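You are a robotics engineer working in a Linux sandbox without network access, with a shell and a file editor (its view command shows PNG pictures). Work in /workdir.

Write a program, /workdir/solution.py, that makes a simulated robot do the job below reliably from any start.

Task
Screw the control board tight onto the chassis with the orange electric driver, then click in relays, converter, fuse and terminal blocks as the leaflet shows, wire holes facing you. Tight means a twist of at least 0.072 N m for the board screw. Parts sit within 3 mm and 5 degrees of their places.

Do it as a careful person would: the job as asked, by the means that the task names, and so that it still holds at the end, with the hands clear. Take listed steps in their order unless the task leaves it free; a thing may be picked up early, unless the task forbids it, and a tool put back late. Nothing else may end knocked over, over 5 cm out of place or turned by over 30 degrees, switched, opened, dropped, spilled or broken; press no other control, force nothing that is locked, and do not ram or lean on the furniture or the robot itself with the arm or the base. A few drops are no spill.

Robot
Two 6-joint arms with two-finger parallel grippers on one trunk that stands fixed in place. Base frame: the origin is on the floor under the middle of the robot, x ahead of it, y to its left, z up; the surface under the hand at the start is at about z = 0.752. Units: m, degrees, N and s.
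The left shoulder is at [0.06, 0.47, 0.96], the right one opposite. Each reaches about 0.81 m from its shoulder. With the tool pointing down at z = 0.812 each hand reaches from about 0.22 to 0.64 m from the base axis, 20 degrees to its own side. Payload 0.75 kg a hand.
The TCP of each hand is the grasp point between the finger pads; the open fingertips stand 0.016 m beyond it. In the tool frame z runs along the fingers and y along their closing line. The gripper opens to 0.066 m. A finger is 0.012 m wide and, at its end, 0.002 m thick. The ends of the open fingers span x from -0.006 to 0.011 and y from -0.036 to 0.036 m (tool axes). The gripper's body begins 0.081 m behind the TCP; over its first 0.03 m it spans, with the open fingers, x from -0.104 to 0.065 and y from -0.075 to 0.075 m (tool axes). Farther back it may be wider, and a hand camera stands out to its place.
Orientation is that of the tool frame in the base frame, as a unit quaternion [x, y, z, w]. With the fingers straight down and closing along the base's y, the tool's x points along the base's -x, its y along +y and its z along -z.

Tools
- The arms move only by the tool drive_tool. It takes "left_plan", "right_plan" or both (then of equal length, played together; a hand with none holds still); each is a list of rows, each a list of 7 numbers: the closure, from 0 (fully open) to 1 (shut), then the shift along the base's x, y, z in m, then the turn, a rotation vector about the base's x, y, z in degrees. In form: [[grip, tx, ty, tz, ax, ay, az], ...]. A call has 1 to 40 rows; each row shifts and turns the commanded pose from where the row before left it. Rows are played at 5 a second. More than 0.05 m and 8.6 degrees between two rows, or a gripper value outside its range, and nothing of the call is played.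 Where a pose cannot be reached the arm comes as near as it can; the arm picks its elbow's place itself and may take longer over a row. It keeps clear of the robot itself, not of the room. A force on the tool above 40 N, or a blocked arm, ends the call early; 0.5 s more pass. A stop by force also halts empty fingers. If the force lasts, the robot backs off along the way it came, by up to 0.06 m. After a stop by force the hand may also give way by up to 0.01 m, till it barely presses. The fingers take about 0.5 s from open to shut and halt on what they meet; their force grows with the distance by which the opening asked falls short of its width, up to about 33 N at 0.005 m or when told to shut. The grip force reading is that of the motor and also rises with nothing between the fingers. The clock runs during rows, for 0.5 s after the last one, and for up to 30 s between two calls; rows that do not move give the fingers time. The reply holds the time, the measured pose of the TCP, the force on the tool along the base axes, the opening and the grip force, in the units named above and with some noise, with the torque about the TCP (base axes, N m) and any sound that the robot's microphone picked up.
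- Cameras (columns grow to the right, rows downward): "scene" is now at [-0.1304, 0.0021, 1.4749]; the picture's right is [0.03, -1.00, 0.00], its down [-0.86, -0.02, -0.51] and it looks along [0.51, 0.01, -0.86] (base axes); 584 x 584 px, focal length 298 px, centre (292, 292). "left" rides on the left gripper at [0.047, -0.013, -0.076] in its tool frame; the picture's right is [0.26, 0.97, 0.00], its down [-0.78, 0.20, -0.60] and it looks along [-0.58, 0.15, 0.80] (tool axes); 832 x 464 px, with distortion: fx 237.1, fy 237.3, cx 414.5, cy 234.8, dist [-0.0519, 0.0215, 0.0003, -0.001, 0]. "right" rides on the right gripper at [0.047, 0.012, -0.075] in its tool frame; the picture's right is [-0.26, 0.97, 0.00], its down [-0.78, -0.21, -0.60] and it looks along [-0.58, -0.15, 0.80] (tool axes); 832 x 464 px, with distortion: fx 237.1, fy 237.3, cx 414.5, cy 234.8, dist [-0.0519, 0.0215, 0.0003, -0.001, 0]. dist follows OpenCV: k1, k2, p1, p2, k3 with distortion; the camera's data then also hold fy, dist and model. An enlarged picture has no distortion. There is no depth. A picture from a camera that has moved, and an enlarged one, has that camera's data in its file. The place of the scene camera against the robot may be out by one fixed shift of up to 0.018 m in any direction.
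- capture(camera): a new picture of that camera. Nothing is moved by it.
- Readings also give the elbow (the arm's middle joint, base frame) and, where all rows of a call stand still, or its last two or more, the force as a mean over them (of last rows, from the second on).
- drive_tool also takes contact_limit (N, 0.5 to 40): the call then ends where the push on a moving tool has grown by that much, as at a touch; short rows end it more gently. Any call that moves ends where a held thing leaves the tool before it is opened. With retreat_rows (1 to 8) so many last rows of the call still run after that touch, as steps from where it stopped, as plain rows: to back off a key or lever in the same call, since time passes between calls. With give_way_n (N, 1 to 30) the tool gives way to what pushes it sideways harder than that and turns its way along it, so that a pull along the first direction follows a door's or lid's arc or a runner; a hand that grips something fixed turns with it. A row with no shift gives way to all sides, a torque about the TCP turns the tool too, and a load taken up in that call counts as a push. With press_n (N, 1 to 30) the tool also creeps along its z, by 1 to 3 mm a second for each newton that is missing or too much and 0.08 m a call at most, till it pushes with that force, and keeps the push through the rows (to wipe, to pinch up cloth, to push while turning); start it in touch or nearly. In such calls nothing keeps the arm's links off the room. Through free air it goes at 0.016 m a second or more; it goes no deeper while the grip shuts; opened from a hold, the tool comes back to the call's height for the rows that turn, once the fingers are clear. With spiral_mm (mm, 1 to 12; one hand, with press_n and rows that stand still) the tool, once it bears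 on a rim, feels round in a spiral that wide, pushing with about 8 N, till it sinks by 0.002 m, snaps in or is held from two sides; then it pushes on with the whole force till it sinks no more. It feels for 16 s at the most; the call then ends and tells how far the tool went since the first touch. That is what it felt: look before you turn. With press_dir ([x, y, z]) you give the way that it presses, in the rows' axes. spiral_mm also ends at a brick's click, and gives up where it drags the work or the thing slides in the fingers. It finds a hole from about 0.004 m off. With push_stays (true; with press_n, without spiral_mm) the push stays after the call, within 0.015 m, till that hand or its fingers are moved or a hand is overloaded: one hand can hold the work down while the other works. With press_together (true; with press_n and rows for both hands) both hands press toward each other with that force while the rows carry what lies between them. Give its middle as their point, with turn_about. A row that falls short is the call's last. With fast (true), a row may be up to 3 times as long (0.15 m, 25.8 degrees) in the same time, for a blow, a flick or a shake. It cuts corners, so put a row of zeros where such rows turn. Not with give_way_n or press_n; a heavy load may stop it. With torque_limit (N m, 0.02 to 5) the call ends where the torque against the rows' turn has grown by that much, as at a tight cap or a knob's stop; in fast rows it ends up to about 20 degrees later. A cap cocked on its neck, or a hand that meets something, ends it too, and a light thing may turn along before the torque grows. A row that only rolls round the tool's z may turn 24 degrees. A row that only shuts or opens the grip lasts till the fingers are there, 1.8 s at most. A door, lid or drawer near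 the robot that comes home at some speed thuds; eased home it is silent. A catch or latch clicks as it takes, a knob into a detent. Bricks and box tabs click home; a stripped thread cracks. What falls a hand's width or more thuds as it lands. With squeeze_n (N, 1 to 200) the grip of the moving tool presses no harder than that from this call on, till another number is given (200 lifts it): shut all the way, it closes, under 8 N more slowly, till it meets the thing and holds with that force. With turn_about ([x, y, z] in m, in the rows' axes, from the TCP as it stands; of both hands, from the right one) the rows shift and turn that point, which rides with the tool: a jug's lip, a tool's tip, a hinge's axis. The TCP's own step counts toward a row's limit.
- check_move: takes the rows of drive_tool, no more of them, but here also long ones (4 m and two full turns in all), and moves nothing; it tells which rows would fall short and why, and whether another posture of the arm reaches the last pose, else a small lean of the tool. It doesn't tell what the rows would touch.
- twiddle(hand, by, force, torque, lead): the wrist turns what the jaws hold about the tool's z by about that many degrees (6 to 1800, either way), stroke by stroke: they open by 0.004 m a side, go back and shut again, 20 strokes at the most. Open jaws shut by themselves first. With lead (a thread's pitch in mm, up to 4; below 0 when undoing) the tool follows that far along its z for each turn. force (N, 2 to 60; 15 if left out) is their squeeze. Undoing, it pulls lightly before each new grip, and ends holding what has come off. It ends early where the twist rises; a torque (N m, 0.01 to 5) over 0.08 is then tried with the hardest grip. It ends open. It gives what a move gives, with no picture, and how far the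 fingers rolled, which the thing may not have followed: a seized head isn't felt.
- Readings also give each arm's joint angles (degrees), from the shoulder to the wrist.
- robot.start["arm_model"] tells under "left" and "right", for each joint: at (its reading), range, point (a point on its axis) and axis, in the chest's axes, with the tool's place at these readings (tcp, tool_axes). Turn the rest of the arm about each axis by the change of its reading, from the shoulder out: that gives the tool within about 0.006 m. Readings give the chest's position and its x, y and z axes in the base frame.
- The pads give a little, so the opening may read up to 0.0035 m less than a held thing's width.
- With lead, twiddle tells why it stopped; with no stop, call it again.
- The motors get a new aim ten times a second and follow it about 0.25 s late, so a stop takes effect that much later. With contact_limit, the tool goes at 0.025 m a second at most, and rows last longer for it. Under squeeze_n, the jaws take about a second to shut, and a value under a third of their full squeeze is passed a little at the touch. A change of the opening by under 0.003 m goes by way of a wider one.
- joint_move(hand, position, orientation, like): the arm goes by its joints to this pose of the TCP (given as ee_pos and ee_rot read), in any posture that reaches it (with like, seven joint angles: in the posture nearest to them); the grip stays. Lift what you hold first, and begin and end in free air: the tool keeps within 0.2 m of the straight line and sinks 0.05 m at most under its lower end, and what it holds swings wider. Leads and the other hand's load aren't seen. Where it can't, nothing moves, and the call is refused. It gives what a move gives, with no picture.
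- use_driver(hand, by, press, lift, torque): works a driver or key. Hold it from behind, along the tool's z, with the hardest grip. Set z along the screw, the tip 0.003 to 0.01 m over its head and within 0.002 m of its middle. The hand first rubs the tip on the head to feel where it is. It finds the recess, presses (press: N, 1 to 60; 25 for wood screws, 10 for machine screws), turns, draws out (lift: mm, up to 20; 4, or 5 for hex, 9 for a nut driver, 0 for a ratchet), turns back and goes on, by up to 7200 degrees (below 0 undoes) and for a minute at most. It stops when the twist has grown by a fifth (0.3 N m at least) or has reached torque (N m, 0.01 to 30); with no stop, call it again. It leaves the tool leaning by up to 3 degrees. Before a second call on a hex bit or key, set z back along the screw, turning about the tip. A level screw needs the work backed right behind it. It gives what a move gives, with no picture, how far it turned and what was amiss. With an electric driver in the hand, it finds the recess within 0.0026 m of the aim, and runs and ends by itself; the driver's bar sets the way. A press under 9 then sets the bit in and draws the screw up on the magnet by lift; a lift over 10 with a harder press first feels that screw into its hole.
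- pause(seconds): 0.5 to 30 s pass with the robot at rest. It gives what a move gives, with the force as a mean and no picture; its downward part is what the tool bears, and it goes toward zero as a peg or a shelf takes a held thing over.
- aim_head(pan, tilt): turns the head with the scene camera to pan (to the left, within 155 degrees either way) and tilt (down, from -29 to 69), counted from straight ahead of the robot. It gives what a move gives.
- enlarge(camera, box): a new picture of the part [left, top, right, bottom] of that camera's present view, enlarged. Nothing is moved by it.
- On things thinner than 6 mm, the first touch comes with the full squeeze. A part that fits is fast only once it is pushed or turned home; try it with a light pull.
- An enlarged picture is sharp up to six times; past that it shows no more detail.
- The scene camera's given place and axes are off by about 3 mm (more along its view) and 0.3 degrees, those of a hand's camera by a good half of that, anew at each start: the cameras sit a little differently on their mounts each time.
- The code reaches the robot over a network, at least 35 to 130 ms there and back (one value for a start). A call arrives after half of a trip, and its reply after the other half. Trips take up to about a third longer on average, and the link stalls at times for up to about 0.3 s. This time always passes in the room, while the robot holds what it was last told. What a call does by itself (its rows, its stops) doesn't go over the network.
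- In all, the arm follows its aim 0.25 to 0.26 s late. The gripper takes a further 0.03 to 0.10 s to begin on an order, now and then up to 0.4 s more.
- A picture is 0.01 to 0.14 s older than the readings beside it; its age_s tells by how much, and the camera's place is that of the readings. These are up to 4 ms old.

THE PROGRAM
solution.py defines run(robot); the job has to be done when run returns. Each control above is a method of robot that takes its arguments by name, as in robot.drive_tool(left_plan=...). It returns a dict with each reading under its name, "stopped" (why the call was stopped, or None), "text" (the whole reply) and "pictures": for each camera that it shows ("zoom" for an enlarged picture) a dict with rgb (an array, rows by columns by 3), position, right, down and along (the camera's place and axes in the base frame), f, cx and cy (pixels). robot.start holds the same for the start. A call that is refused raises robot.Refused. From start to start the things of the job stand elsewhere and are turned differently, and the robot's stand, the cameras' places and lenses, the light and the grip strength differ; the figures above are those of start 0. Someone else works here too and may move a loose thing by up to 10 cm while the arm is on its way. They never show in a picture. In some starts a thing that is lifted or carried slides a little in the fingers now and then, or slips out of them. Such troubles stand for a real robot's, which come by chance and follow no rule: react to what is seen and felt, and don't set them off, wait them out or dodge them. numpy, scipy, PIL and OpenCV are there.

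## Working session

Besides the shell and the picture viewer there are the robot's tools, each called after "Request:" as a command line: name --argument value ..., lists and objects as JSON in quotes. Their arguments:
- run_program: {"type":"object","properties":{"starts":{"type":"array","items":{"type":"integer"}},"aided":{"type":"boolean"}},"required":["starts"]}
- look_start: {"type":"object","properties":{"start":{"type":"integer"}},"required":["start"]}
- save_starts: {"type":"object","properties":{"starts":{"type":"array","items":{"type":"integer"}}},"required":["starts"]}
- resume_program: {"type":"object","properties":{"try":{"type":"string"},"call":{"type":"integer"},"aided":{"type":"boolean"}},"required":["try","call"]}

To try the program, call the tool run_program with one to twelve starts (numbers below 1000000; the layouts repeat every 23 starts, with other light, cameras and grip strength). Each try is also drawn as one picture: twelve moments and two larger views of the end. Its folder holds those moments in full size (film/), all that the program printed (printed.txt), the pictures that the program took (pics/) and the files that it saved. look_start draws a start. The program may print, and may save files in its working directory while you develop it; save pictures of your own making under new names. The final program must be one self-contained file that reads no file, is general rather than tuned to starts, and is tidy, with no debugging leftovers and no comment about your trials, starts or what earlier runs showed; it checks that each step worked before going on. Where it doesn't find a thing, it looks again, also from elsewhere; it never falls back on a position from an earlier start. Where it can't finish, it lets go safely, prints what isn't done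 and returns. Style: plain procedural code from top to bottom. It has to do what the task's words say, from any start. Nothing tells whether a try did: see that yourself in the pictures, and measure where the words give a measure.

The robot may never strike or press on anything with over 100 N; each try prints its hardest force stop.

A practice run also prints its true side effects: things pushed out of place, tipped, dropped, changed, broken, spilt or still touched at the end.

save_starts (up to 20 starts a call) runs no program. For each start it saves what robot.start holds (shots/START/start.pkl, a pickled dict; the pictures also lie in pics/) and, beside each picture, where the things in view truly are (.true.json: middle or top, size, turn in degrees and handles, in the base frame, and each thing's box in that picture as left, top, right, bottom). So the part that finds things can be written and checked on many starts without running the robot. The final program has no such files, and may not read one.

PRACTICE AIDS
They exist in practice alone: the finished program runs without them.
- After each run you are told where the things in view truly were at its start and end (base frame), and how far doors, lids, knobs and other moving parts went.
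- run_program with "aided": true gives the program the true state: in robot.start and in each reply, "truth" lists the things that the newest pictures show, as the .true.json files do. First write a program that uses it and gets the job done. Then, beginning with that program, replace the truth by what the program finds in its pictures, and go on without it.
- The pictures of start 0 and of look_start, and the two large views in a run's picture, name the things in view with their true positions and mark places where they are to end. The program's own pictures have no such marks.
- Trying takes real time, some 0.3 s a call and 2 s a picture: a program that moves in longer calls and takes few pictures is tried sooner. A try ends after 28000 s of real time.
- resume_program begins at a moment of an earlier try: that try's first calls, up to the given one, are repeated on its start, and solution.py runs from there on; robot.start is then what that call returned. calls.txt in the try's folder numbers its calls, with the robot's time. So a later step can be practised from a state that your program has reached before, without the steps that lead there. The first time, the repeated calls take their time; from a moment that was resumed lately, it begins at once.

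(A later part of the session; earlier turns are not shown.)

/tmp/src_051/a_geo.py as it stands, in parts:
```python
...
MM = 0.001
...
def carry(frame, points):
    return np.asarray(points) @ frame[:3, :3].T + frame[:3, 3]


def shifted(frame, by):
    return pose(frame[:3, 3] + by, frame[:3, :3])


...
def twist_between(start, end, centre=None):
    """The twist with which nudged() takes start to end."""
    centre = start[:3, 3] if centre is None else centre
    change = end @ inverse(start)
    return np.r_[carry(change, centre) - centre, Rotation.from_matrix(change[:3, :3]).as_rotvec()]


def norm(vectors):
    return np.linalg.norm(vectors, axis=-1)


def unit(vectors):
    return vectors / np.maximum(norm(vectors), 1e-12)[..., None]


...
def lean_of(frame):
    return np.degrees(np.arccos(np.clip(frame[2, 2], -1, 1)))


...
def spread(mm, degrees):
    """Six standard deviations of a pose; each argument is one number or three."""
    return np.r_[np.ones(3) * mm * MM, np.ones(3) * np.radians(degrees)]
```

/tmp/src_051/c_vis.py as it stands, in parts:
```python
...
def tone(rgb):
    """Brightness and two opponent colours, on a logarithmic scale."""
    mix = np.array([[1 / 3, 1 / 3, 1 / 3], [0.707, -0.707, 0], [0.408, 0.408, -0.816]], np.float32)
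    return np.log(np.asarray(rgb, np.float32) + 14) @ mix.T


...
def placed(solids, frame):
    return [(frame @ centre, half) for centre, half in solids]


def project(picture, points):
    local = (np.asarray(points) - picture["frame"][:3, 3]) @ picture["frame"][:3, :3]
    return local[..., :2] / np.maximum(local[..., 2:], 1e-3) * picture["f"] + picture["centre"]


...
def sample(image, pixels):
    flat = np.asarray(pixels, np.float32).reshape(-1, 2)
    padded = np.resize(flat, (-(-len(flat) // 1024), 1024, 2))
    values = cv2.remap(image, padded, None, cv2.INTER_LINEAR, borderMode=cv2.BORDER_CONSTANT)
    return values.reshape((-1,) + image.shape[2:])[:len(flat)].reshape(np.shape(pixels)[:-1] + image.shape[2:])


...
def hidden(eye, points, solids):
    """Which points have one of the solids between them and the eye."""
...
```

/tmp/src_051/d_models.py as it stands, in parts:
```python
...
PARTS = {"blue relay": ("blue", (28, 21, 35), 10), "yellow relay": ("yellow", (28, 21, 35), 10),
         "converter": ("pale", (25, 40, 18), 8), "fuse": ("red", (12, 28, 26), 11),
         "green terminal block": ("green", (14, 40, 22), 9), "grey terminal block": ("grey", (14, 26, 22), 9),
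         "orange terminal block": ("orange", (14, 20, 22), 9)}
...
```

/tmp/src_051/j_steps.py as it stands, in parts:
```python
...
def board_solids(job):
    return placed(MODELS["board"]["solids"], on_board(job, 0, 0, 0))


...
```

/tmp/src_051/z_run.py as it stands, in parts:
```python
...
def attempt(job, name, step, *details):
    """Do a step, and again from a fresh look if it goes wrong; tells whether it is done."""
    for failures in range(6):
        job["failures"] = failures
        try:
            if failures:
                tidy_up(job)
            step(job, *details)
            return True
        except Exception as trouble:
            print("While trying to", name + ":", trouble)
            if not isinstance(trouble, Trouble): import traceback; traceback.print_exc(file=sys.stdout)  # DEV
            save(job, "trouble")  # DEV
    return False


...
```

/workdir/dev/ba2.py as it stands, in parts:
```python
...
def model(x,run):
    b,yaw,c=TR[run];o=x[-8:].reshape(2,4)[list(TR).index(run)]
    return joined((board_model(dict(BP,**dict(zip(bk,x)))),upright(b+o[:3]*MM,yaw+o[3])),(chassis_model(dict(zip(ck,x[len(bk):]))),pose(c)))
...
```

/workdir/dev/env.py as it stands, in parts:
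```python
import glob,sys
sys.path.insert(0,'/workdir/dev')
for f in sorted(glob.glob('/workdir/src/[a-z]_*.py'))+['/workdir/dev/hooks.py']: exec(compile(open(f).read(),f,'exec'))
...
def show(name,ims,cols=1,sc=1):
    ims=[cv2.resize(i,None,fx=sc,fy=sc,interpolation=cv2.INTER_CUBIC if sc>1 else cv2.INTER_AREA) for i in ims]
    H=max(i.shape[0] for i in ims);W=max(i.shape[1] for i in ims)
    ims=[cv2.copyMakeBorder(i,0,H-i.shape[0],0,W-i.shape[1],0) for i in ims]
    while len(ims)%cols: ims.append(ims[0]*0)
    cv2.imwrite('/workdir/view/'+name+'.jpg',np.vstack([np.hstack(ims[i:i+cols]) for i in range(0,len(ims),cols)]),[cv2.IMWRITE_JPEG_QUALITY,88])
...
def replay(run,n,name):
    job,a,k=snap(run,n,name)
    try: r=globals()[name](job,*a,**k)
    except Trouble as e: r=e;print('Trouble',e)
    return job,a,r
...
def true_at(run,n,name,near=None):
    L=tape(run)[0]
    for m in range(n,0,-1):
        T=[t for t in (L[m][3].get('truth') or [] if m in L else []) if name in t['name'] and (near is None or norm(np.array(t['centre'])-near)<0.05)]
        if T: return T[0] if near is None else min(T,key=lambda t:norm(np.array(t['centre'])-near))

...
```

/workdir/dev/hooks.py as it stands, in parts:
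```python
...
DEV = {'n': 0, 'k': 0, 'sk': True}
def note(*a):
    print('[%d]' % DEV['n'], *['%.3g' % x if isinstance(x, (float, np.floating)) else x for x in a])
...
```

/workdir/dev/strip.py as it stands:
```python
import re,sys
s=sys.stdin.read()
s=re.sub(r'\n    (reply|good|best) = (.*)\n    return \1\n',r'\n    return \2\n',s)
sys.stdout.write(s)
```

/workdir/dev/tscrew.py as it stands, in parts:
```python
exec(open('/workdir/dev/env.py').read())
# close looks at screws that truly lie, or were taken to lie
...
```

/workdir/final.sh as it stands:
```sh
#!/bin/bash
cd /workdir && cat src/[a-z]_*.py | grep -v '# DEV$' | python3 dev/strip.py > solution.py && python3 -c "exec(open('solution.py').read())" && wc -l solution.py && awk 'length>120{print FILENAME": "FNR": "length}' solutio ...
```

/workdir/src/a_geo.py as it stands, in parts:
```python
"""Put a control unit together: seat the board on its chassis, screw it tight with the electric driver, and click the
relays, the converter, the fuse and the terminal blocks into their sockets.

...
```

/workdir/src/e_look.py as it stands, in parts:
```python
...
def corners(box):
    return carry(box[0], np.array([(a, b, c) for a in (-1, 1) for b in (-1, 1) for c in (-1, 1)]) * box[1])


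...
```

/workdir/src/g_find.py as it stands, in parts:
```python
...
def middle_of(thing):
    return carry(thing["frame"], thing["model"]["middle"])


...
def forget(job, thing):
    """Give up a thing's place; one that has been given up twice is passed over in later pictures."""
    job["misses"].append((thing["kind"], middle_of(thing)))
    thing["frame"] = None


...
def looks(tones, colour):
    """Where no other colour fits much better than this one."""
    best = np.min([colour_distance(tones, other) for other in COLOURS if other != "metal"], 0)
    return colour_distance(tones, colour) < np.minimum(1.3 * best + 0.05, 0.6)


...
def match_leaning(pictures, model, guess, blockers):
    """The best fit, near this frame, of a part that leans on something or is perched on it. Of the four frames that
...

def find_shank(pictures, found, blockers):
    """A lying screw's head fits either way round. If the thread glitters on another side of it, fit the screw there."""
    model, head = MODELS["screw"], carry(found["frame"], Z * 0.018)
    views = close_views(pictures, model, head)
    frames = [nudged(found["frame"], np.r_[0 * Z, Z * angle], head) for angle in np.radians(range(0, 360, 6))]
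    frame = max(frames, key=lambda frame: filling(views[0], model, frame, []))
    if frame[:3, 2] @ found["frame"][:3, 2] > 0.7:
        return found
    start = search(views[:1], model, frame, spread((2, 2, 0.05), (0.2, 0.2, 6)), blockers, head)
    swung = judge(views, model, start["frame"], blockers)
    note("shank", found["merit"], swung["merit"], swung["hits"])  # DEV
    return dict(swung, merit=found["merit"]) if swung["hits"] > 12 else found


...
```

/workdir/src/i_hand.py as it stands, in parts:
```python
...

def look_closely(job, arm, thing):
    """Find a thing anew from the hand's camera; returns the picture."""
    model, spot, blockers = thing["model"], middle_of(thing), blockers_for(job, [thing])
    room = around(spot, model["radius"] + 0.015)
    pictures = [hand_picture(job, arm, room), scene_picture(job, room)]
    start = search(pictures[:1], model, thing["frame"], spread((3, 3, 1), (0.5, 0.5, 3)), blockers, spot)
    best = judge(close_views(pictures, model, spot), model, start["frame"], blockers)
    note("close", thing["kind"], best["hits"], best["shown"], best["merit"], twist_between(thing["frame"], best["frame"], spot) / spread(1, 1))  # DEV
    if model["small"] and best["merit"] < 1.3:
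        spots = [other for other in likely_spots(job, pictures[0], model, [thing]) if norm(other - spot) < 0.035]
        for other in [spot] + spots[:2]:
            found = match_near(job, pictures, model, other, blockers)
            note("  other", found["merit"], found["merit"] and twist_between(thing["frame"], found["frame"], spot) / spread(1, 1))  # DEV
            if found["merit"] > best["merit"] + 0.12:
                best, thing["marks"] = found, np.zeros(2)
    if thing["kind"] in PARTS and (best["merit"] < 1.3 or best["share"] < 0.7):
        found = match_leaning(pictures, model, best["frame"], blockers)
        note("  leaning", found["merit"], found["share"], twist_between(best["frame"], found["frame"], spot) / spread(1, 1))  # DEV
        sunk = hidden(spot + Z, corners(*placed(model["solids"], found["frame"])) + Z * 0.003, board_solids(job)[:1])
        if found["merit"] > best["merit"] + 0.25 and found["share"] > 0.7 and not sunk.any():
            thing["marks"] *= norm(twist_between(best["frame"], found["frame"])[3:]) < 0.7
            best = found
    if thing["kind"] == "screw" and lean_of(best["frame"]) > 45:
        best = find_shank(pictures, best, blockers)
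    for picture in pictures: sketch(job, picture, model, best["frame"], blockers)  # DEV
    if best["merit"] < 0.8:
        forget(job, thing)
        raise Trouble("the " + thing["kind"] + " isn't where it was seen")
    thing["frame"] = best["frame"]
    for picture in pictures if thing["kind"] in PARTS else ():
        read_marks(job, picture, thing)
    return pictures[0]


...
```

```bash
cd /workdir && python3 - <<'E'
import sys; sys.path.insert(0,'dev'); from sub import *
sub('src/g_find.py','''def find_shank(pictures''','''def along_sight(pictures, model, frame):
    """The frame, moved along the second picture's line of sight to where the first shows most of the model's colour."""
    spot = carry(frame, model["middle"])
    shifts = np.outer(np.arange(-0.021, 0.052, 0.003), unit(pictures[1]["frame"][:3, 3] - spot))
    cloud = spot + np.random.default_rng(0).normal(size=(200, 3)) * model["size"] / 4
    coloured = looks(tone(sample(pictures[0]["rgb"], project(pictures[0], cloud + shifts[:, None]))), model["colour"])
    return shifted(frame, shifts[coloured.sum(1).argmax()])


def find_shank(pictures''')
s=open('src/i_hand.py').read()
a=s.index('    if thing["kind"] in PARTS and (best["merit"] < 1.3'); b=s.index('    if thing["kind"] == "screw" and lean_of(best["frame"]) > 45:')
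s=s[:a]+'''    for guess in (best["frame"], along_sight(pictures, model, thing["frame"])) if thing["kind"] in PARTS else ():
        if best["merit"] < 1.3 or best["share"] < 0.7:
            found = match_leaning(pictures, model, guess, blockers)
            note("  leaning", found["merit"], found["share"], twist_between(best["frame"], found["frame"], spot) / spread(1, 1))  # DEV
            if found["merit"] > best["merit"] + 0.25 and found["share"] > 0.7 and not cuts_board(job, model, found):
                thing["marks"] *= norm(twist_between(thing["frame"], found["frame"])[3:]) < 0.7
                best = found
'''+s[b:]
s=s.replace('''def look_closely(job, arm, thing):''','''def cuts_board(job, model, found):
    """Whether a fit has a part reach down through the board."""
    points = corners(*placed(model["solids"], found["frame"])) + Z * 3 * MM
    return hidden(points[0] + Z, points, board_solids(job)[:1]).any()


def look_closely(job, arm, thing):''')
s=s.replace('''    if best["merit"] < 0.8:
        forget(job, thing)''','''    if best["merit"] < 0.8 or best["hits"] < 0.12 * best["shown"]:
        forget(job, thing)''')
open('src/i_hand.py','w').write(s)
sub('src/z_run.py','for failures in range(6):','for failures in range(9):')
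E
cat > /tmp/v6.py <<'E'
import sys; sys.path.insert(0,'/workdir/dev')
exec(open('/workdir/dev/env.py').read())
DEV['sk']=[]
job,a,r=replay('052_start284',145,'look_closely')
print(middle_of(a[1]) if a[1]['frame'] is not None else None, true_at('052_start284',146,'yellow',np.array([0.49,-0.016,0.8])))
show('a',DEV['sk'],2)
E
python3 /tmp/v6.py; cat runs/04[57]_start*/out.txt runs/05*_start*/out.txt 2>/dev/null | grep "\] close " | sed 's/ terminal block//; s/ relay//' | awk '$4<0.2*$5 && $6>0.8' | head -20
```

```text
[146] close yellow relay 3 56 0.814 [-9.32  1.81  0.22 -0.01 -0.06  5.  ]
[146]   other 0.275 [  5.33   9.71  -0.     0.02  -0.02 -83.13]
[146]   leaning 0.518 0.429 [-31.22   7.84  -3.08  39.76  68.35  20.92]
[146]   leaning 1.94 1 [-32.27  -2.47  29.85  -4.92  -0.14   1.92]
[146] marks yellow relay 2 1 0.54 1.36
[146] print yellow relay 0.746 0.291
[146] marks yellow relay 2 1 0.739 0.613
[146] print yellow relay 0.824 0.374
[ 0.48 -0.01  0.8 ] {'name': 'yellow relay', 'centre': [0.475, -0.015, 0.799], 'size': [0.021, 0.028, 0.035], 'yaw': -89.0, 'tilt': 5, 'foot_top_z': [0.781, 0.817]}
[518] close blue 10 59 0.801 [ 1.41  2.61  0.35 -0.    0.07 -1.43]
[146] close yellow 3 56 0.814 [-9.32  1.81  0.22 -0.01 -0.06  5.  ]
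```

View /workdir/view/a.jpg

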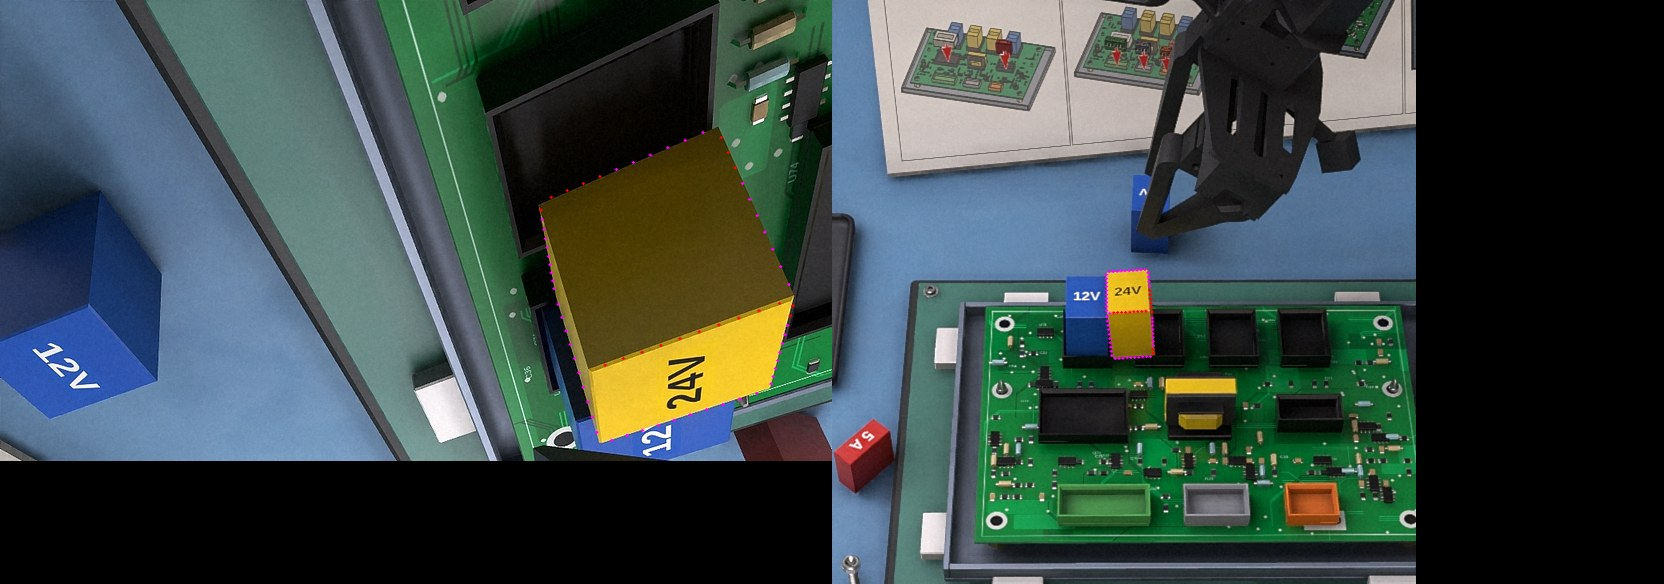

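```bash
cd /workdir && ./final.sh && python3 dev/lint.py | tail -5; sed -n '/^def cuts_board/,/^def inspect/p' solution.py; rm -rf /tmp/src_053; cp -r src /tmp/src_053; cp solution.py /tmp/sol_053.py
```

```text
2770 solution.py
unused fn run
['chest position', 'point', 'terminal', 'terminal tray', 'relay tray', 'down', 'along', 'position', 'cx', 'cy', 'text', 'ij', 'snap', 'pop', 'place', 'left']
def cuts_board(job, model, found):
    """Whether a fit has a part reach down through the board."""
    points = corners(*placed(model["solids"], found["frame"])) + Z * 3 * MM
    return hidden(points[0] + Z, points, board_solids(job)[:1]).any()


def look_closely(job, arm, thing):
    """Find a thing anew from the hand's camera; returns the picture."""
    model, spot, blockers = thing["model"], middle_of(thing), blockers_for(job, [thing])
    room = around(spot, model["radius"] + 0.015)
    pictures = [hand_picture(job, arm, room), scene_picture(job, room)]
    start = search(pictures[:1], model, thing["frame"], spread((3, 3, 1), (0.5, 0.5, 3)), blockers, spot)
    best = judge(close_views(pictures, model, spot), model, start["frame"], blockers)
    if model["small"] and best["merit"] < 1.3:
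        spots = [other for other in likely_spots(job, pictures[0], model, [thing]) if norm(other - spot) < 0.035]
        for other in [spot] + spots[:2]:
            found = match_near(job, pictures, model, other, blockers)
            if found["merit"] > best["merit"] + 0.12:
                best, thing["marks"] = found, np.zeros(2)
    for guess in (best["frame"], along_sight(pictures, model, thing["frame"])) if thing["kind"] in PARTS else ():
        if best["merit"] < 1.3 or best["share"] < 0.7:
            found = match_leaning(pictures, model, guess, blockers)
            if found["merit"] > best["merit"] + 0.25 and found["share"] > 0.7 and not cuts_board(job, model, found):
                thing["marks"] *= norm(twist_between(thing["frame"], found["frame"])[3:]) < 0.7
                best = found
    if thing["kind"] == "screw" and lean_of(best["frame"]) > 45:
        best = find_shank(pictures, best, blockers)
    if best["merit"] < 0.8 or best["hits"] < 0.12 * best["shown"]:
        forget(job, thing)
        raise Trouble("the " + thing["kind"] + " isn't where it was seen")
    thing["frame"] = best["frame"]
    for picture in pictures if thing["kind"] in PARTS else ():
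        read_marks(job, picture, thing)
    return pictures[0]


def inspect(job, thing):
```

Request:
run_program --starts '[289,290,291,292,293,294,295,296,297,298,299,300]'

```text
start 289: the program ran to its end; ended at 900 s after 652 calls; force stops 0; side effects: none; picture: runs/053_start289/film.png
truly, at the start (base frame, m): control board middle [0.366, 0.452, 0.775], turned -89.0 degrees; board screw middle [0.403, -0.325, 0.754], turned -98.0 degrees; board screw middle [0.26, -0.236, 0.75], turned -155.0 degrees; board screw middle [0.316, -0.058, 0.75], turned 85.0 degrees; blue relay middle [0.555, 0.611, 0.757], turned 140.0 degrees; yellow relay middle [0.554, 0.454, 0.761], turned 160.0 degrees; yellow relay middle [0.567, 0.401, 0.761], turned 172.0 degrees; blue relay middle [0.484, 0.59, 0.757], turned 26.0 degrees; white converter middle [0.552, 0.338, 0.753], turned 99.0 degrees; red fuse carrier middle [0.658, 0.456, 0.753], turned 102.0 degrees; grey terminal block middle [0.321, -0.272, 0.751], turned -141.0 degrees; green terminal block middle [0.493, -0.183, 0.751], turned -129.0 degrees; orange terminal block middle [0.487, -0.355, 0.751], turned 156.0 degrees; control chassis middle [0.43, 0.1, 0.765], turned -90.0 degrees; electric cross screwdriver middle [0.574, -0.187, 0.899], turned -90.0 degrees; way bar (green end pushed in: it drives in; red: o middle [0.569, -0.187, 0.848], slid to 0.005 (shut -0.005, open 0.005)
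truly, at the end (base frame, m): control board middle [0.43, 0.101, 0.785], turned -90.0 degrees; blue relay middle [0.478, 0.045, 0.792], turned -90.0 degrees; yellow relay middle [0.478, 0.082, 0.792], turned -90.0 degrees; yellow relay middle [0.478, 0.12, 0.792], turned -90.0 degrees; blue relay middle [0.478, 0.157, 0.792], turned -90.0 degrees; white converter middle [0.428, 0.159, 0.784], turned -90.0 degrees; red fuse carrier middle [0.428, 0.046, 0.787], turned -90.0 degrees; grey terminal block middle [0.373, 0.095, 0.786], turned -91.0 degrees; green terminal block middle [0.373, 0.149, 0.786], turned -90.0 degrees; orange terminal block middle [0.373, 0.049, 0.786], turned -90.0 degrees; board rest middle [0.366, 0.452, 0.75], turned -89.0 degrees
truly, parts that move: way bar (green end pushed in: it drives in; red: o slides from -5 (shut) to 5 (open) mm: 5 at the start, 5 to 5 on the way, 5 at the end; electric cross screwdriver shaft turns from 0 (shut) to 360 (open) degrees: -0 at the start, -13559.4 to -0 on the way, -13559.3 at the end
The screw at (-63, -100) is tight: it twists back with 0.34 N m.
The screw at (63, -100) is tight: it twists back with 0.56 N m.
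The screw at (-63, 100) is tight: it twists back with 0.31 N m.
The screw at (63, 100) is tight: it twists back with 0.21 N m.
The control unit is put together.

start 290: the program ran to its end; ended at 944 s after 709 calls; force stops 0; side effects: none; picture: runs/053_start290/film.png
truly, at the start (base frame, m): control board middle [0.341, 0.277, 0.775], turned -91.0 degrees; board screw middle [0.263, -0.146, 0.75], turned 38.0 degrees; board screw middle [0.397, -0.524, 0.75], turned 39.0 degrees; board screw middle [0.533, -0.21, 0.75], turned -176.0 degrees; board screw middle [0.419, -0.33, 0.754], turned 74.0 degrees; blue relay middle [0.625, 0.145, 0.757], turned 41.0 degrees; yellow relay middle [0.573, -0.057, 0.757], turned -77.0 degrees; yellow relay middle [0.745, 0.287, 0.757], turned 156.0 degrees; blue relay middle [0.554, 0.29, 0.761], turned 126.0 degrees; white converter middle [0.469, 0.456, 0.749], turned -46.0 degrees; red fuse carrier middle [0.462, 0.122, 0.753], turned 77.0 degrees; grey terminal block middle [0.36, -0.37, 0.751], turned 0.0 degrees; green terminal block middle [0.572, -0.168, 0.751], turned -68.0 degrees; orange terminal block middle [0.345, -0.222, 0.751], turned -115.0 degrees; control chassis middle [0.43, -0.05, 0.765], turned -90.0 degrees; relay tray middle [0.52, 0.272, 0.744], turned -90.0 degrees
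truly, at the end (base frame, m): control board middle [0.429, -0.05, 0.785], turned -90.0 degrees; board screw middle [0.367, -0.15, 0.766], turned 13.0 degrees; board screw middle [0.367, 0.05, 0.766], turned 55.0 degrees; blue relay middle [0.477, -0.106, 0.792], turned -90.0 degrees; yellow relay middle [0.477, -0.031, 0.792], turned -91.0 degrees; yellow relay middle [0.477, -0.069, 0.792], turned -90.0 degrees; blue relay middle [0.477, 0.006, 0.792], turned -91.0 degrees; white converter middle [0.427, 0.008, 0.784], turned -90.0 degrees; red fuse carrier middle [0.427, -0.105, 0.787], turned -90.0 degrees; grey terminal block middle [0.372, -0.056, 0.786], turned -90.0 degrees; green terminal block middle [0.372, -0.002, 0.786], turned -90.0 degrees; orange terminal block middle [0.372, -0.102, 0.786], turned -90.0 degrees; cross screwdriver middle [0.575, -0.424, 0.841], turned -90.0 degrees
truly, parts that move: way bar (green end pushed in: it drives in; red: o slides from -5 (shut) to 5 (open) mm: 5 at the start, 5 to 5 on the way, 5 at the end; electric cross screwdriver shaft turns from 0 (shut) to 360 (open) degrees: -0 at the start, -14115.7 to -0 on the way, -14115.7 at the end
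The screw at (-63, -100) is tight: it twists back with 0.32 N m.
The screw at (63, -100) is tight: it twists back with 0.38 N m.
The screw at (-63, 100) is tight: it twists back with 0.48 N m.
The screw at (63, 100) is tight: it twists back with 0.38 N m.
While trying to click in the blue relay at (48.3, 56.3): the blue relay isn't where it was seen
The control unit is put together.

start 291: the program ran to its end; ended at 1014 s after 763 calls; force stops 0; side effects: none; picture: runs/053_start291/film.png
truly, at the start (base frame, m): control board middle [0.388, 0.331, 0.775], turned -100.0 degrees; board screw middle [0.359, -0.476, 0.75], turned -147.0 degrees; board screw middle [0.447, -0.268, 0.754], turned 106.0 degrees; board screw middle [0.397, -0.291, 0.75], turned -26.0 degrees; blue relay middle [0.504, 0.502, 0.757], turned -56.0 degrees; yellow relay middle [0.552, 0.23, 0.761], turned -90.0 degrees; yellow relay middle [0.684, 0.338, 0.757], turned -33.0 degrees; blue relay middle [0.605, 0.385, 0.761], turned -167.0 degrees; white converter middle [0.739, 0.387, 0.749], turned 175.0 degrees; red fuse carrier middle [0.619, 0.008, 0.753], turned -127.0 degrees; grey terminal block middle [0.34, -0.135, 0.751], turned 154.0 degrees; green terminal block middle [0.337, -0.381, 0.751], turned -48.0 degrees; orange terminal block middle [0.401, -0.221, 0.751], turned -94.0 degrees; control chassis middle [0.48, 0.0, 0.765], turned -90.0 degrees; relay tray middle [0.585, 0.32, 0.744], turned -90.0 degrees; electric cross screwdriver middle [0.624, -0.287, 0.899], turned -90.0 degrees
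truly, at the end (base frame, m): control board middle [0.48, 0.0, 0.785], turned -90.0 degrees; board screw middle [0.543, -0.1, 0.766], turned 42.0 degrees; blue relay middle [0.527, -0.056, 0.792], turned -90.0 degrees; yellow relay middle [0.528, 0.019, 0.792], turned -91.0 degrees; yellow relay middle [0.527, -0.019, 0.792], turned -90.0 degrees; blue relay middle [0.528, 0.056, 0.792], turned -89.0 degrees; white converter middle [0.478, 0.058, 0.784], turned -90.0 degrees; red fuse carrier middle [0.477, -0.055, 0.787], turned -91.0 degrees; grey terminal block middle [0.423, -0.006, 0.786], turned -90.0 degrees; green terminal block middle [0.423, 0.048, 0.786], turned -90.0 degrees; orange terminal block middle [0.422, -0.052, 0.786], turned -91.0 degrees
truly, parts that move: way bar (green end pushed in: it drives in; red: o slides from -5 (shut) to 5 (open) mm: 5 at the start, 5 to 5 on the way, 5 at the end; electric cross screwdriver shaft turns from 0 (shut) to 360 (open) degrees: -0 at the start, -12326.8 to -0 on the way, -12326.8 at the end
The screw at (-63, -100) is tight: it twists back with 0.44 N m.
The screw at (63, -100) is tight: it twists back with 0.4 N m.
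The screw at (-63, 100) is tight: it twists back with 0.3 N m.
The screw at (63, 100) is tight: it twists back with 0.3 N m.
While trying to click in the converter at (-1.8, 58.1): the converter has left the left hand
While trying to click in the orange terminal block at (-57, -52.2): the orange terminal block has left the right hand
The control unit is put together.

start 292: the program ran to its end; ended at 1029 s after 725 calls; force stops 0; side effects: none; picture: runs/053_start292/film.png
truly, at the start (base frame, m): control board middle [0.389, 0.288, 0.775], turned -81.0 degrees; board screw middle [0.445, -0.286, 0.754], turned -20.0 degrees; board screw middle [0.318, -0.195, 0.75], turned -44.0 degrees; board screw middle [0.304, -0.084, 0.75], turned -172.0 degrees; board screw middle [0.472, -0.389, 0.754], turned 14.0 degrees; blue relay middle [0.424, 0.461, 0.757], turned 113.0 degrees; yellow relay middle [0.612, 0.125, 0.757], turned -172.0 degrees; yellow relay middle [0.708, 0.395, 0.757], turned 157.0 degrees; blue relay middle [0.708, 0.255, 0.757], turned 122.0 degrees; white converter middle [0.568, 0.354, 0.753], turned 142.0 degrees; red fuse carrier middle [0.612, -0.037, 0.753], turned 91.0 degrees; grey terminal block middle [0.42, -0.171, 0.751], turned 32.0 degrees; green terminal block middle [0.543, -0.311, 0.751], turned 169.0 degrees; orange terminal block middle [0.317, -0.369, 0.751], turned -138.0 degrees; control chassis middle [0.48, 0.0, 0.765], turned -90.0 degrees; electric cross screwdriver middle [0.624, -0.288, 0.899], turned -90.0 degrees
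truly, at the end (base frame, m): control board middle [0.479, 0.0, 0.785], turned -90.0 degrees; board screw middle [0.417, 0.1, 0.766], turned -152.0 degrees; board screw middle [0.417, -0.1, 0.766], turned -153.0 degrees; board screw middle [0.543, 0.1, 0.766], turned 84.0 degrees; board screw middle [0.543, -0.1, 0.766], turned -123.0 degrees; blue relay middle [0.527, 0.056, 0.792], turned -90.0 degrees; yellow relay middle [0.527, 0.019, 0.792], turned -91.0 degrees; yellow relay middle [0.527, -0.019, 0.792], turned -90.0 degrees; blue relay middle [0.527, -0.056, 0.792], turned -90.0 degrees; white converter middle [0.478, 0.058, 0.784], turned -90.0 degrees; red fuse carrier middle [0.477, -0.055, 0.787], turned -90.0 degrees; grey terminal block middle [0.422, -0.006, 0.786], turned -90.0 degrees; green terminal block middle [0.423, 0.048, 0.786], turned -90.0 degrees; orange terminal block middle [0.422, -0.052, 0.786], turned -90.0 degrees
truly, parts that move: way bar (green end pushed in: it drives in; red: o slides from -5 (shut) to 5 (open) mm: 5 at the start, 5 to 5 on the way, 5 at the end; electric cross screwdriver shaft turns from 0 (shut) to 360 (open) degrees: -0 at the start, -12858.5 to -0 on the way, -12858.5 at the end
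The screw at (-63, -100) is tight: it twists back with 0.42 N m.
The screw at (63, -100) is tight: it twists back with 0.35 N m.
The screw at (-63, 100) is tight: it twists back with 0.36 N m.
The screw at (63, 100) is tight: it twists back with 0.46 N m.
While trying to click in the blue relay at (48.3, -56.3): the blue relay isn't where it was seen
The control unit is put together.

start 293: the program ran to its end; ended at 1120 s after 763 calls; force stops 0; side effects: none; picture: runs/053_start293/film.png
truly, at the start (base frame, m): control board middle [0.401, 0.355, 0.775], turned -75.0 degrees; board screw middle [0.356, -0.368, 0.75], turned -115.0 degrees; board screw middle [0.541, -0.235, 0.75], turned 124.0 degrees; blue relay middle [0.631, 0.078, 0.757], turned 20.0 degrees; yellow relay middle [0.601, 0.299, 0.761], turned 173.0 degrees; yellow relay middle [0.459, 0.557, 0.757], turned -83.0 degrees; blue relay middle [0.612, 0.55, 0.757], turned 130.0 degrees; white converter middle [0.58, 0.387, 0.753], turned 98.0 degrees; red fuse carrier middle [0.636, 0.18, 0.753], turned -104.0 degrees; grey terminal block middle [0.633, 0.031, 0.751], turned 113.0 degrees; green terminal block middle [0.548, -0.329, 0.751], turned -142.0 degrees; orange terminal block middle [0.315, -0.309, 0.751], turned 104.0 degrees; relay tray middle [0.611, 0.362, 0.744], turned -99.0 degrees; control chassis middle [0.48, 0.05, 0.765], turned -90.0 degrees; electric cross screwdriver middle [0.624, -0.237, 0.899], turned -90.0 degrees; terminal tray middle [0.456, -0.278, 0.744], turned -93.0 degrees
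truly, at the end (base frame, m): control board middle [0.48, 0.05, 0.785], turned -90.0 degrees; board screw middle [0.417, -0.05, 0.766], turned 13.0 degrees; blue relay middle [0.528, -0.006, 0.792], turned -90.0 degrees; yellow relay middle [0.528, 0.031, 0.792], turned -90.0 degrees; yellow relay middle [0.528, 0.069, 0.792], turned -89.0 degrees; blue relay middle [0.528, 0.106, 0.792], turned -90.0 degrees; white converter middle [0.478, 0.108, 0.784], turned -90.0 degrees; red fuse carrier middle [0.478, -0.005, 0.787], turned -90.0 degrees; grey terminal block middle [0.423, 0.044, 0.786], turned -90.0 degrees; green terminal block middle [0.423, 0.098, 0.786], turned -90.0 degrees; orange terminal block middle [0.423, -0.002, 0.786], turned -90.0 degrees; board rest middle [0.401, 0.355, 0.75], turned -75.0 degrees
truly, parts that move: way bar (green end pushed in: it drives in; red: o slides from -5 (shut) to 5 (open) mm: 5 at the start, 5 to 5 on the way, 5 at the end; electric cross screwdriver shaft turns from 0 (shut) to 360 (open) degrees: -0 at the start, -19276.9 to -0 on the way, -19276.9 at the end
The screw at (-63, -100) is tight: it twists back with 0.42 N m.
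The screw at (63, -100) is tight: it twists back with 0.31 N m.
The screw at (-63, 100) is tight: it twists back with 0.44 N m.
The screw at (63, 100) is tight: it twists back with 0.42 N m.
The control unit is put together.

start 294: the program ran to its end; ended at 941 s after 674 calls; force stops 0; side effects: none; picture: runs/053_start294/film.png
truly, at the start (base frame, m): control board middle [0.357, 0.31, 0.775], turned -78.0 degrees; board screw middle [0.455, -0.438, 0.75], turned -149.0 degrees; board screw middle [0.539, -0.178, 0.75], turned 35.0 degrees; board screw middle [0.48, -0.265, 0.75], turned 180.0 degrees; board screw middle [0.299, -0.399, 0.75], turned -24.0 degrees; blue relay middle [0.273, 0.139, 0.757], turned 0.0 degrees; yellow relay middle [0.566, 0.247, 0.761], turned 24.0 degrees; yellow relay middle [0.594, 0.503, 0.757], turned 14.0 degrees; blue relay middle [0.707, 0.292, 0.757], turned -68.0 degrees; white converter middle [0.582, 0.092, 0.749], turned -163.0 degrees; red fuse carrier middle [0.609, -0.008, 0.753], turned -74.0 degrees; grey terminal block middle [0.498, -0.33, 0.751], turned -60.0 degrees; green terminal block middle [0.573, -0.104, 0.751], turned 68.0 degrees; orange terminal block middle [0.503, -0.409, 0.751], turned 66.0 degrees; control chassis middle [0.43, 0.0, 0.765], turned -90.0 degrees; relay tray middle [0.542, 0.306, 0.744], turned -94.0 degrees
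truly, at the end (base frame, m): control board middle [0.429, 0.0, 0.785], turned -90.0 degrees; board screw middle [0.367, 0.1, 0.766], turned -13.0 degrees; board screw middle [0.367, -0.1, 0.766], turned -95.0 degrees; blue relay middle [0.477, 0.056, 0.792], turned -91.0 degrees; yellow relay middle [0.477, 0.019, 0.792], turned -90.0 degrees; yellow relay middle [0.477, -0.019, 0.792], turned -90.0 degrees; blue relay middle [0.477, -0.056, 0.792], turned -90.0 degrees; white converter middle [0.427, 0.058, 0.784], turned -90.0 degrees; red fuse carrier middle [0.427, -0.055, 0.788], turned -90.0 degrees; grey terminal block middle [0.372, -0.006, 0.786], turned -91.0 degrees; green terminal block middle [0.372, 0.048, 0.786], turned -90.0 degrees; orange terminal block middle [0.372, -0.052, 0.786], turned -90.0 degrees
truly, parts that move: way bar (green end pushed in: it drives in; red: o slides from -5 (shut) to 5 (open) mm: 5 at the start, 5 to 5 on the way, 5 at the end; electric cross screwdriver shaft turns from 0 (shut) to 360 (open) degrees: -0 at the start, -12405.6 to -0 on the way, -12405.6 at the end
While trying to set a screw at (-63, -100): the screw isn't where it was seen
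The screw at (-63, -100) is tight: it twists back with 0.21 N m.
The screw at (63, -100) is tight: it twists back with 0.4 N m.
The screw at (-63, 100) is tight: it twists back with 0.2 N m.
The screw at (63, 100) is tight: it twists back with 0.34 N m.
The control unit is put together.

start 295: the program ran to its end; ended at 1143 s after 871 calls; force stops 0; side effects: none; picture: runs/053_start295/film.png
truly, at the start (base frame, m): control board middle [0.413, 0.45, 0.775], turned -87.0 degrees; board screw middle [0.354, -0.049, 0.75], turned -52.0 degrees; board screw middle [0.355, -0.016, 0.75], turned -103.0 degrees; board screw middle [0.421, -0.109, 0.75], turned 180.0 degrees; board screw middle [0.571, -0.069, 0.75], turned 171.0 degrees; blue relay middle [0.523, 0.645, 0.757], turned -32.0 degrees; yellow relay middle [0.736, 0.394, 0.757], turned -145.0 degrees; yellow relay middle [0.605, 0.417, 0.761], turned -122.0 degrees; blue relay middle [0.559, 0.511, 0.761], turned -47.0 degrees; white converter middle [0.642, 0.196, 0.749], turned 131.0 degrees; red fuse carrier middle [0.339, 0.17, 0.753], turned -140.0 degrees; grey terminal block middle [0.357, -0.276, 0.751], turned -72.0 degrees; green terminal block middle [0.48, -0.387, 0.751], turned 179.0 degrees; orange terminal block middle [0.546, -0.338, 0.751], turned 41.0 degrees; electric cross screwdriver middle [0.624, -0.188, 0.899], turned -90.0 degrees; control chassis middle [0.48, 0.1, 0.765], turned -90.0 degrees
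truly, at the end (base frame, m): control board middle [0.48, 0.1, 0.785], turned -90.0 degrees; board screw middle [0.543, 0.0, 0.766], turned 93.0 degrees; board screw middle [0.417, 0.0, 0.766], turned 78.0 degrees; blue relay middle [0.528, 0.156, 0.792], turned -90.0 degrees; yellow relay middle [0.528, 0.081, 0.792], turned -89.0 degrees; yellow relay middle [0.528, 0.119, 0.792], turned -90.0 degrees; blue relay middle [0.528, 0.044, 0.792], turned -91.0 degrees; white converter middle [0.478, 0.158, 0.784], turned -90.0 degrees; red fuse carrier middle [0.478, 0.045, 0.787], turned -90.0 degrees; grey terminal block middle [0.423, 0.094, 0.786], turned -90.0 degrees; green terminal block middle [0.423, 0.148, 0.786], turned -91.0 degrees; orange terminal block middle [0.423, 0.048, 0.786], turned -90.0 degrees; board rest middle [0.413, 0.45, 0.75], turned -87.0 degrees
truly, parts that move: way bar (green end pushed in: it drives in; red: o slides from -5 (shut) to 5 (open) mm: 5 at the start, 5 to 5 on the way, 5 at the end; electric cross screwdriver shaft turns from 0 (shut) to 360 (open) degrees: -0 at the start, -0 to -0 on the way, -0 at the end
While trying to seat the board: the board doesn't go over its pins
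While trying to seat the board: the board has left the left hand
The screw at (-63, -100) is tight: it twists back with 0.22 N m.
The screw at (63, -100) is tight: it twists back with 0.36 N m.
The screw at (-63, 100) is tight: it twists back with 0.46 N m.
The screw at (63, 100) is tight: it twists back with 0.25 N m.
The control unit is put together.

start 296: the program ran to its end; ended at 1018 s after 759 calls; force stops 0; side effects: none; picture: runs/053_start296/film.png
truly, at the start (base frame, m): control board middle [0.421, 0.313, 0.775], turned -91.0 degrees; board screw middle [0.605, -0.184, 0.75], turned 127.0 degrees; board screw middle [0.395, -0.387, 0.75], turned 137.0 degrees; board screw middle [0.298, -0.28, 0.75], turned 43.0 degrees; board screw middle [0.527, -0.282, 0.75], turned 41.0 degrees; blue relay middle [0.604, 0.402, 0.761], turned 92.0 degrees; yellow relay middle [0.614, 0.22, 0.761], turned -138.0 degrees; yellow relay middle [0.597, 0.534, 0.757], turned 5.0 degrees; blue relay middle [0.754, 0.329, 0.757], turned 103.0 degrees; white converter middle [0.681, 0.448, 0.749], turned 61.0 degrees; red fuse carrier middle [0.574, 0.173, 0.753], turned -43.0 degrees; grey terminal block middle [0.351, -0.116, 0.751], turned -123.0 degrees; green terminal block middle [0.396, -0.313, 0.751], turned 176.0 degrees; orange terminal block middle [0.364, -0.163, 0.751], turned 155.0 degrees; control chassis middle [0.48, 0.0, 0.765], turned -90.0 degrees; electric cross screwdriver middle [0.624, -0.288, 0.899], turned -90.0 degrees
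truly, at the end (base frame, m): control board middle [0.48, 0.0, 0.785], turned -90.0 degrees; board screw middle [0.417, -0.1, 0.766], turned 51.0 degrees; board screw middle [0.543, -0.1, 0.766], turned -73.0 degrees; blue relay middle [0.528, 0.056, 0.792], turned -91.0 degrees; yellow relay middle [0.527, 0.019, 0.792], turned -90.0 degrees; yellow relay middle [0.527, -0.019, 0.792], turned -90.0 degrees; blue relay middle [0.528, -0.056, 0.792], turned -90.0 degrees; white converter middle [0.478, 0.058, 0.784], turned -90.0 degrees; red fuse carrier middle [0.478, -0.055, 0.787], turned -89.0 degrees; grey terminal block middle [0.423, -0.006, 0.786], turned -89.0 degrees; green terminal block middle [0.423, 0.048, 0.786], turned -90.0 degrees; orange terminal block middle [0.423, -0.052, 0.786], turned -90.0 degrees
truly, parts that move: way bar (green end pushed in: it drives in; red: o slides from -5 (shut) to 5 (open) mm: 5 at the start, 5 to 5 on the way, 5 at the end; electric cross screwdriver shaft turns from 0 (shut) to 360 (open) degrees: -0 at the start, -17099.9 to -0 on the way, -17099.9 at the end
The screw at (-63, -100) is tight: it twists back with 0.3 N m.
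The screw at (63, -100) is tight: it twists back with 0.27 N m.
The screw at (-63, 100) is tight: it twists back with 0.25 N m.
The screw at (63, 100) is tight: it twists back with 0.27 N m.
While trying to click in the yellow relay at (48.3, 19): the yellow relay isn't where it was seen
The control unit is put together.

start 297: the program ran to its end; ended at 933 s after 683 calls; force stops 0; side effects: none; picture: runs/053_start297/film.png
truly, at the start (base frame, m): control board middle [0.347, 0.181, 0.775], turned -92.0 degrees; board screw middle [0.556, -0.222, 0.75], turned 173.0 degrees; board screw middle [0.287, -0.614, 0.75], turned -37.0 degrees; board screw middle [0.289, -0.283, 0.75], turned -136.0 degrees; board screw middle [0.483, -0.327, 0.75], turned -36.0 degrees; blue relay middle [0.56, -0.046, 0.757], turned 179.0 degrees; yellow relay middle [0.616, -0.147, 0.757], turned -172.0 degrees; yellow relay middle [0.588, 0.307, 0.757], turned -172.0 degrees; blue relay middle [0.633, 0.079, 0.757], turned 7.0 degrees; white converter middle [0.499, 0.2, 0.753], turned -34.0 degrees; red fuse carrier middle [0.292, -0.017, 0.753], turned 6.0 degrees; grey terminal block middle [0.274, -0.511, 0.751], turned -12.0 degrees; green terminal block middle [0.609, -0.249, 0.751], turned -33.0 degrees; orange terminal block middle [0.341, -0.539, 0.751], turned 129.0 degrees; control chassis middle [0.43, -0.15, 0.765], turned -90.0 degrees; relay tray middle [0.513, 0.142, 0.744], turned -94.0 degrees
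truly, at the end (base frame, m): control board middle [0.43, -0.15, 0.785], turned -90.0 degrees; board screw middle [0.367, -0.05, 0.766], turned 161.0 degrees; blue relay middle [0.478, -0.094, 0.792], turned -90.0 degrees; yellow relay middle [0.478, -0.131, 0.792], turned -90.0 degrees; yellow relay middle [0.478, -0.169, 0.792], turned -90.0 degrees; blue relay middle [0.478, -0.206, 0.792], turned -90.0 degrees; white converter middle [0.428, -0.092, 0.784], turned -90.0 degrees; red fuse carrier middle [0.428, -0.205, 0.787], turned -90.0 degrees; grey terminal block middle [0.373, -0.156, 0.786], turned -90.0 degrees; green terminal block middle [0.373, -0.102, 0.786], turned -90.0 degrees; orange terminal block middle [0.373, -0.202, 0.786], turned -91.0 degrees; cross screwdriver middle [0.575, -0.524, 0.841], turned -90.0 degrees; electric cross screwdriver middle [0.572, -0.44, 0.899], turned -87.0 degrees; terminal tray middle [0.415, -0.47, 0.744], turned -90.0 degrees; way bar (green end pushed in: it drives in; red: o middle [0.569, -0.439, 0.848], slid to 0.005 (shut -0.005, open 0.005)
truly, parts that move: electric cross screwdriver shaft turns from 0 (shut) to 360 (open) degrees: -0 at the start, -11508.3 to -0 on the way, -11508.3 at the end; way bar (green end pushed in: it drives in; red: o slides from -5 (shut) to 5 (open) mm: 5 at the start, 5 to 5 on the way, 5 at the end
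The screw at (-63, -100) is tight: it twists back with 0.21 N m.
The screw at (63, -100) is tight: it twists back with 0.22 N m.
The screw at (-63, 100) is tight: it twists back with 0.41 N m.
The screw at (63, 100) is tight: it twists back with 0.3 N m.
While trying to click in the blue relay at (48.3, 56.3): the blue relay isn't where it was seen
While trying to click in the blue relay at (48.3, -56.3): the blue relay doesn't sit well in the hand
The control unit is put together.

start 298: the program ran to its end; ended at 995 s after 727 calls; force stops 0; side effects: none; picture: runs/053_start298/film.png
truly, at the start (base frame, m): control board middle [0.418, 0.306, 0.775], turned -93.0 degrees; board screw middle [0.308, -0.248, 0.75], turned -52.0 degrees; board screw middle [0.444, -0.372, 0.754], turned 179.0 degrees; board screw middle [0.482, -0.173, 0.75], turned -24.0 degrees; blue relay middle [0.327, 0.135, 0.757], turned 115.0 degrees; yellow relay middle [0.609, 0.337, 0.761], turned 84.0 degrees; yellow relay middle [0.604, 0.405, 0.761], turned -68.0 degrees; blue relay middle [0.746, 0.246, 0.757], turned -147.0 degrees; white converter middle [0.705, 0.384, 0.749], turned 56.0 degrees; red fuse carrier middle [0.323, -0.008, 0.753], turned 6.0 degrees; grey terminal block middle [0.338, -0.385, 0.751], turned -14.0 degrees; green terminal block middle [0.631, -0.164, 0.751], turned 154.0 degrees; orange terminal block middle [0.475, -0.394, 0.755], turned 4.0 degrees; control chassis middle [0.48, 0.0, 0.765], turned -90.0 degrees; relay tray middle [0.588, 0.308, 0.744], turned -89.0 degrees; electric cross screwdriver middle [0.624, -0.288, 0.899], turned -90.0 degrees
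truly, at the end (base frame, m): control board middle [0.48, 0.0, 0.785], turned -90.0 degrees; board screw middle [0.417, -0.1, 0.766], turned -140.0 degrees; board screw middle [0.543, 0.1, 0.766], turned -63.0 degrees; blue relay middle [0.528, 0.055, 0.792], turned -90.0 degrees; yellow relay middle [0.528, -0.02, 0.792], turned -91.0 degrees; yellow relay middle [0.528, 0.019, 0.792], turned -90.0 degrees; blue relay middle [0.528, -0.057, 0.792], turned -90.0 degrees; white converter middle [0.478, 0.058, 0.784], turned -90.0 degrees; red fuse carrier middle [0.478, -0.055, 0.787], turned -90.0 degrees; grey terminal block middle [0.423, -0.006, 0.786], turned -90.0 degrees; green terminal block middle [0.423, 0.048, 0.786], turned -91.0 degrees; orange terminal block middle [0.423, -0.052, 0.786], turned -90.0 degrees
truly, parts that move: way bar (green end pushed in: it drives in; red: o slides from -5 (shut) to 5 (open) mm: 5 at the start, 5 to 5 on the way, 5 at the end; electric cross screwdriver shaft turns from 0 (shut) to 360 (open) degrees: -0 at the start, -11655 to -0 on the way, -11655 at the end
The screw at (-63, -100) is tight: it twists back with 0.37 N m.
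The screw at (63, -100) is tight: it twists back with 0.56 N m.
The screw at (-63, 100) is tight: it twists back with 0.2 N m.
The screw at (63, 100) is tight: it twists back with 0.2 N m.
While trying to click in the yellow relay at (48.3, -19): the yellow relay isn't where it was seen
The control unit is put together.

start 299: the program ran to its end; ended at 955 s after 679 calls; force stops 0; side effects: none; picture: runs/053_start299/film.png
truly, at the start (base frame, m): control board middle [0.374, 0.239, 0.775], turned -86.0 degrees; board screw middle [0.487, -0.31, 0.75], turned 18.0 degrees; board screw middle [0.313, -0.168, 0.75], turned 0.0 degrees; board screw middle [0.329, -0.235, 0.75], turned 98.0 degrees; blue relay middle [0.425, 0.432, 0.757], turned 49.0 degrees; yellow relay middle [0.588, 0.327, 0.761], turned -63.0 degrees; yellow relay middle [0.499, 0.501, 0.757], turned -95.0 degrees; blue relay middle [0.273, -0.005, 0.757], turned 63.0 degrees; white converter middle [0.594, 0.108, 0.749], turned 131.0 degrees; red fuse carrier middle [0.702, 0.248, 0.753], turned -32.0 degrees; grey terminal block middle [0.561, -0.081, 0.751], turned -171.0 degrees; green terminal block middle [0.376, -0.221, 0.751], turned 4.0 degrees; orange terminal block middle [0.589, -0.192, 0.751], turned -65.0 degrees; control chassis middle [0.43, -0.05, 0.765], turned -90.0 degrees; electric cross screwdriver middle [0.574, -0.338, 0.899], turned -90.0 degrees; terminal tray middle [0.415, -0.37, 0.744], turned -90.0 degrees
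truly, at the end (base frame, m): control board middle [0.43, -0.051, 0.785], turned -90.0 degrees; board screw middle [0.367, 0.05, 0.766], turned -61.0 degrees; board screw middle [0.367, -0.15, 0.766], turned -43.0 degrees; board screw middle [0.493, 0.05, 0.766], turned -17.0 degrees; blue relay middle [0.478, 0.005, 0.792], turned -90.0 degrees; yellow relay middle [0.478, -0.07, 0.792], turned -90.0 degrees; yellow relay middle [0.478, -0.032, 0.792], turned -90.0 degrees; blue relay middle [0.477, -0.107, 0.792], turned -90.0 degrees; white converter middle [0.428, 0.007, 0.784], turned -90.0 degrees; red fuse carrier middle [0.427, -0.105, 0.787], turned -90.0 degrees; grey terminal block middle [0.373, -0.057, 0.786], turned -90.0 degrees; green terminal block middle [0.373, -0.003, 0.786], turned -90.0 degrees; orange terminal block middle [0.373, -0.103, 0.786], turned -90.0 degrees; cross screwdriver middle [0.575, -0.424, 0.841], turned -90.0 degrees
truly, parts that move: way bar (green end pushed in: it drives in; red: o slides from -5 (shut) to 5 (open) mm: 5 at the start, 5 to 5 on the way, 5 at the end; electric cross screwdriver shaft turns from 0 (shut) to 360 (open) degrees: -0 at the start, -18001.4 to -0 on the way, -18001.4 at the end
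The screw at (-63, -100) is tight: it twists back with 0.3 N m.
The screw at (63, -100) is tight: it twists back with 0.22 N m.
The screw at (-63, 100) is tight: it twists back with 0.21 N m.
The screw at (63, 100) is tight: it twists back with 0.34 N m.
While trying to click in the blue relay at (48.3, -56.3): the blue relay isn't where it was seen
The control unit is put together.

start 300: the program ran to its end; ended at 1089 s after 738 calls; force stops 0; side effects: none; picture: runs/053_start300/film.png
truly, at the start (base frame, m): control board middle [0.448, 0.295, 0.775], turned -102.0 degrees; board screw middle [0.377, -0.092, 0.75], turned 133.0 degrees; board screw middle [0.458, -0.408, 0.75], turned 139.0 degrees; board screw middle [0.368, 0.062, 0.75], turned 137.0 degrees; board screw middle [0.44, -0.443, 0.75], turned 134.0 degrees; blue relay middle [0.688, 0.117, 0.757], turned 98.0 degrees; yellow relay middle [0.398, 0.012, 0.757], turned -17.0 degrees; yellow relay middle [0.75, 0.306, 0.757], turned -28.0 degrees; blue relay middle [0.614, 0.486, 0.757], turned 141.0 degrees; white converter middle [0.626, 0.346, 0.753], turned 25.0 degrees; red fuse carrier middle [0.535, 0.497, 0.753], turned 112.0 degrees; grey terminal block middle [0.45, -0.238, 0.751], turned -22.0 degrees; green terminal block middle [0.507, -0.213, 0.755], turned -118.0 degrees; orange terminal block middle [0.366, -0.14, 0.751], turned 171.0 degrees; control chassis middle [0.53, 0.0, 0.765], turned -90.0 degrees; terminal tray middle [0.516, -0.271, 0.744], turned -90.0 degrees
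truly, at the end (base frame, m): control board middle [0.53, 0.0, 0.785], turned -90.0 degrees; board screw middle [0.593, 0.1, 0.766], turned 63.0 degrees; board screw middle [0.593, -0.1, 0.766], turned -10.0 degrees; board screw middle [0.467, 0.1, 0.766], turned 22.0 degrees; blue relay middle [0.578, -0.056, 0.792], turned -90.0 degrees; yellow relay middle [0.578, 0.019, 0.792], turned -91.0 degrees; yellow relay middle [0.578, -0.019, 0.792], turned -89.0 degrees; blue relay middle [0.578, 0.056, 0.792], turned -91.0 degrees; white converter middle [0.528, 0.058, 0.784], turned -90.0 degrees; red fuse carrier middle [0.528, -0.055, 0.787], turned -90.0 degrees; grey terminal block middle [0.473, -0.006, 0.786], turned -90.0 degrees; green terminal block middle [0.473, 0.048, 0.786], turned -90.0 degrees; orange terminal block middle [0.473, -0.052, 0.786], turned -91.0 degrees
truly, parts that move: way bar (green end pushed in: it drives in; red: o slides from -5 (shut) to 5 (open) mm: 5 at the start, 5 to 5 on the way, 5 at the end; electric cross screwdriver shaft turns from 0 (shut) to 360 (open) degrees: -12518.5 at the start, -12518.5 to -12518.5 on the way, -12518.5 at the end
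The screw at (-63, -100) is tight: it twists back with 0.37 N m.
The screw at (63, -100) is tight: it twists back with 0.42 N m.
The screw at (-63, 100) is tight: it twists back with 0.19 N m.
The screw at (63, 100) is tight: it twists back with 0.4 N m.
While trying to click in the converter at (-1.8, 58.1): the converter isn't where it was seen
The control unit is put together.
```

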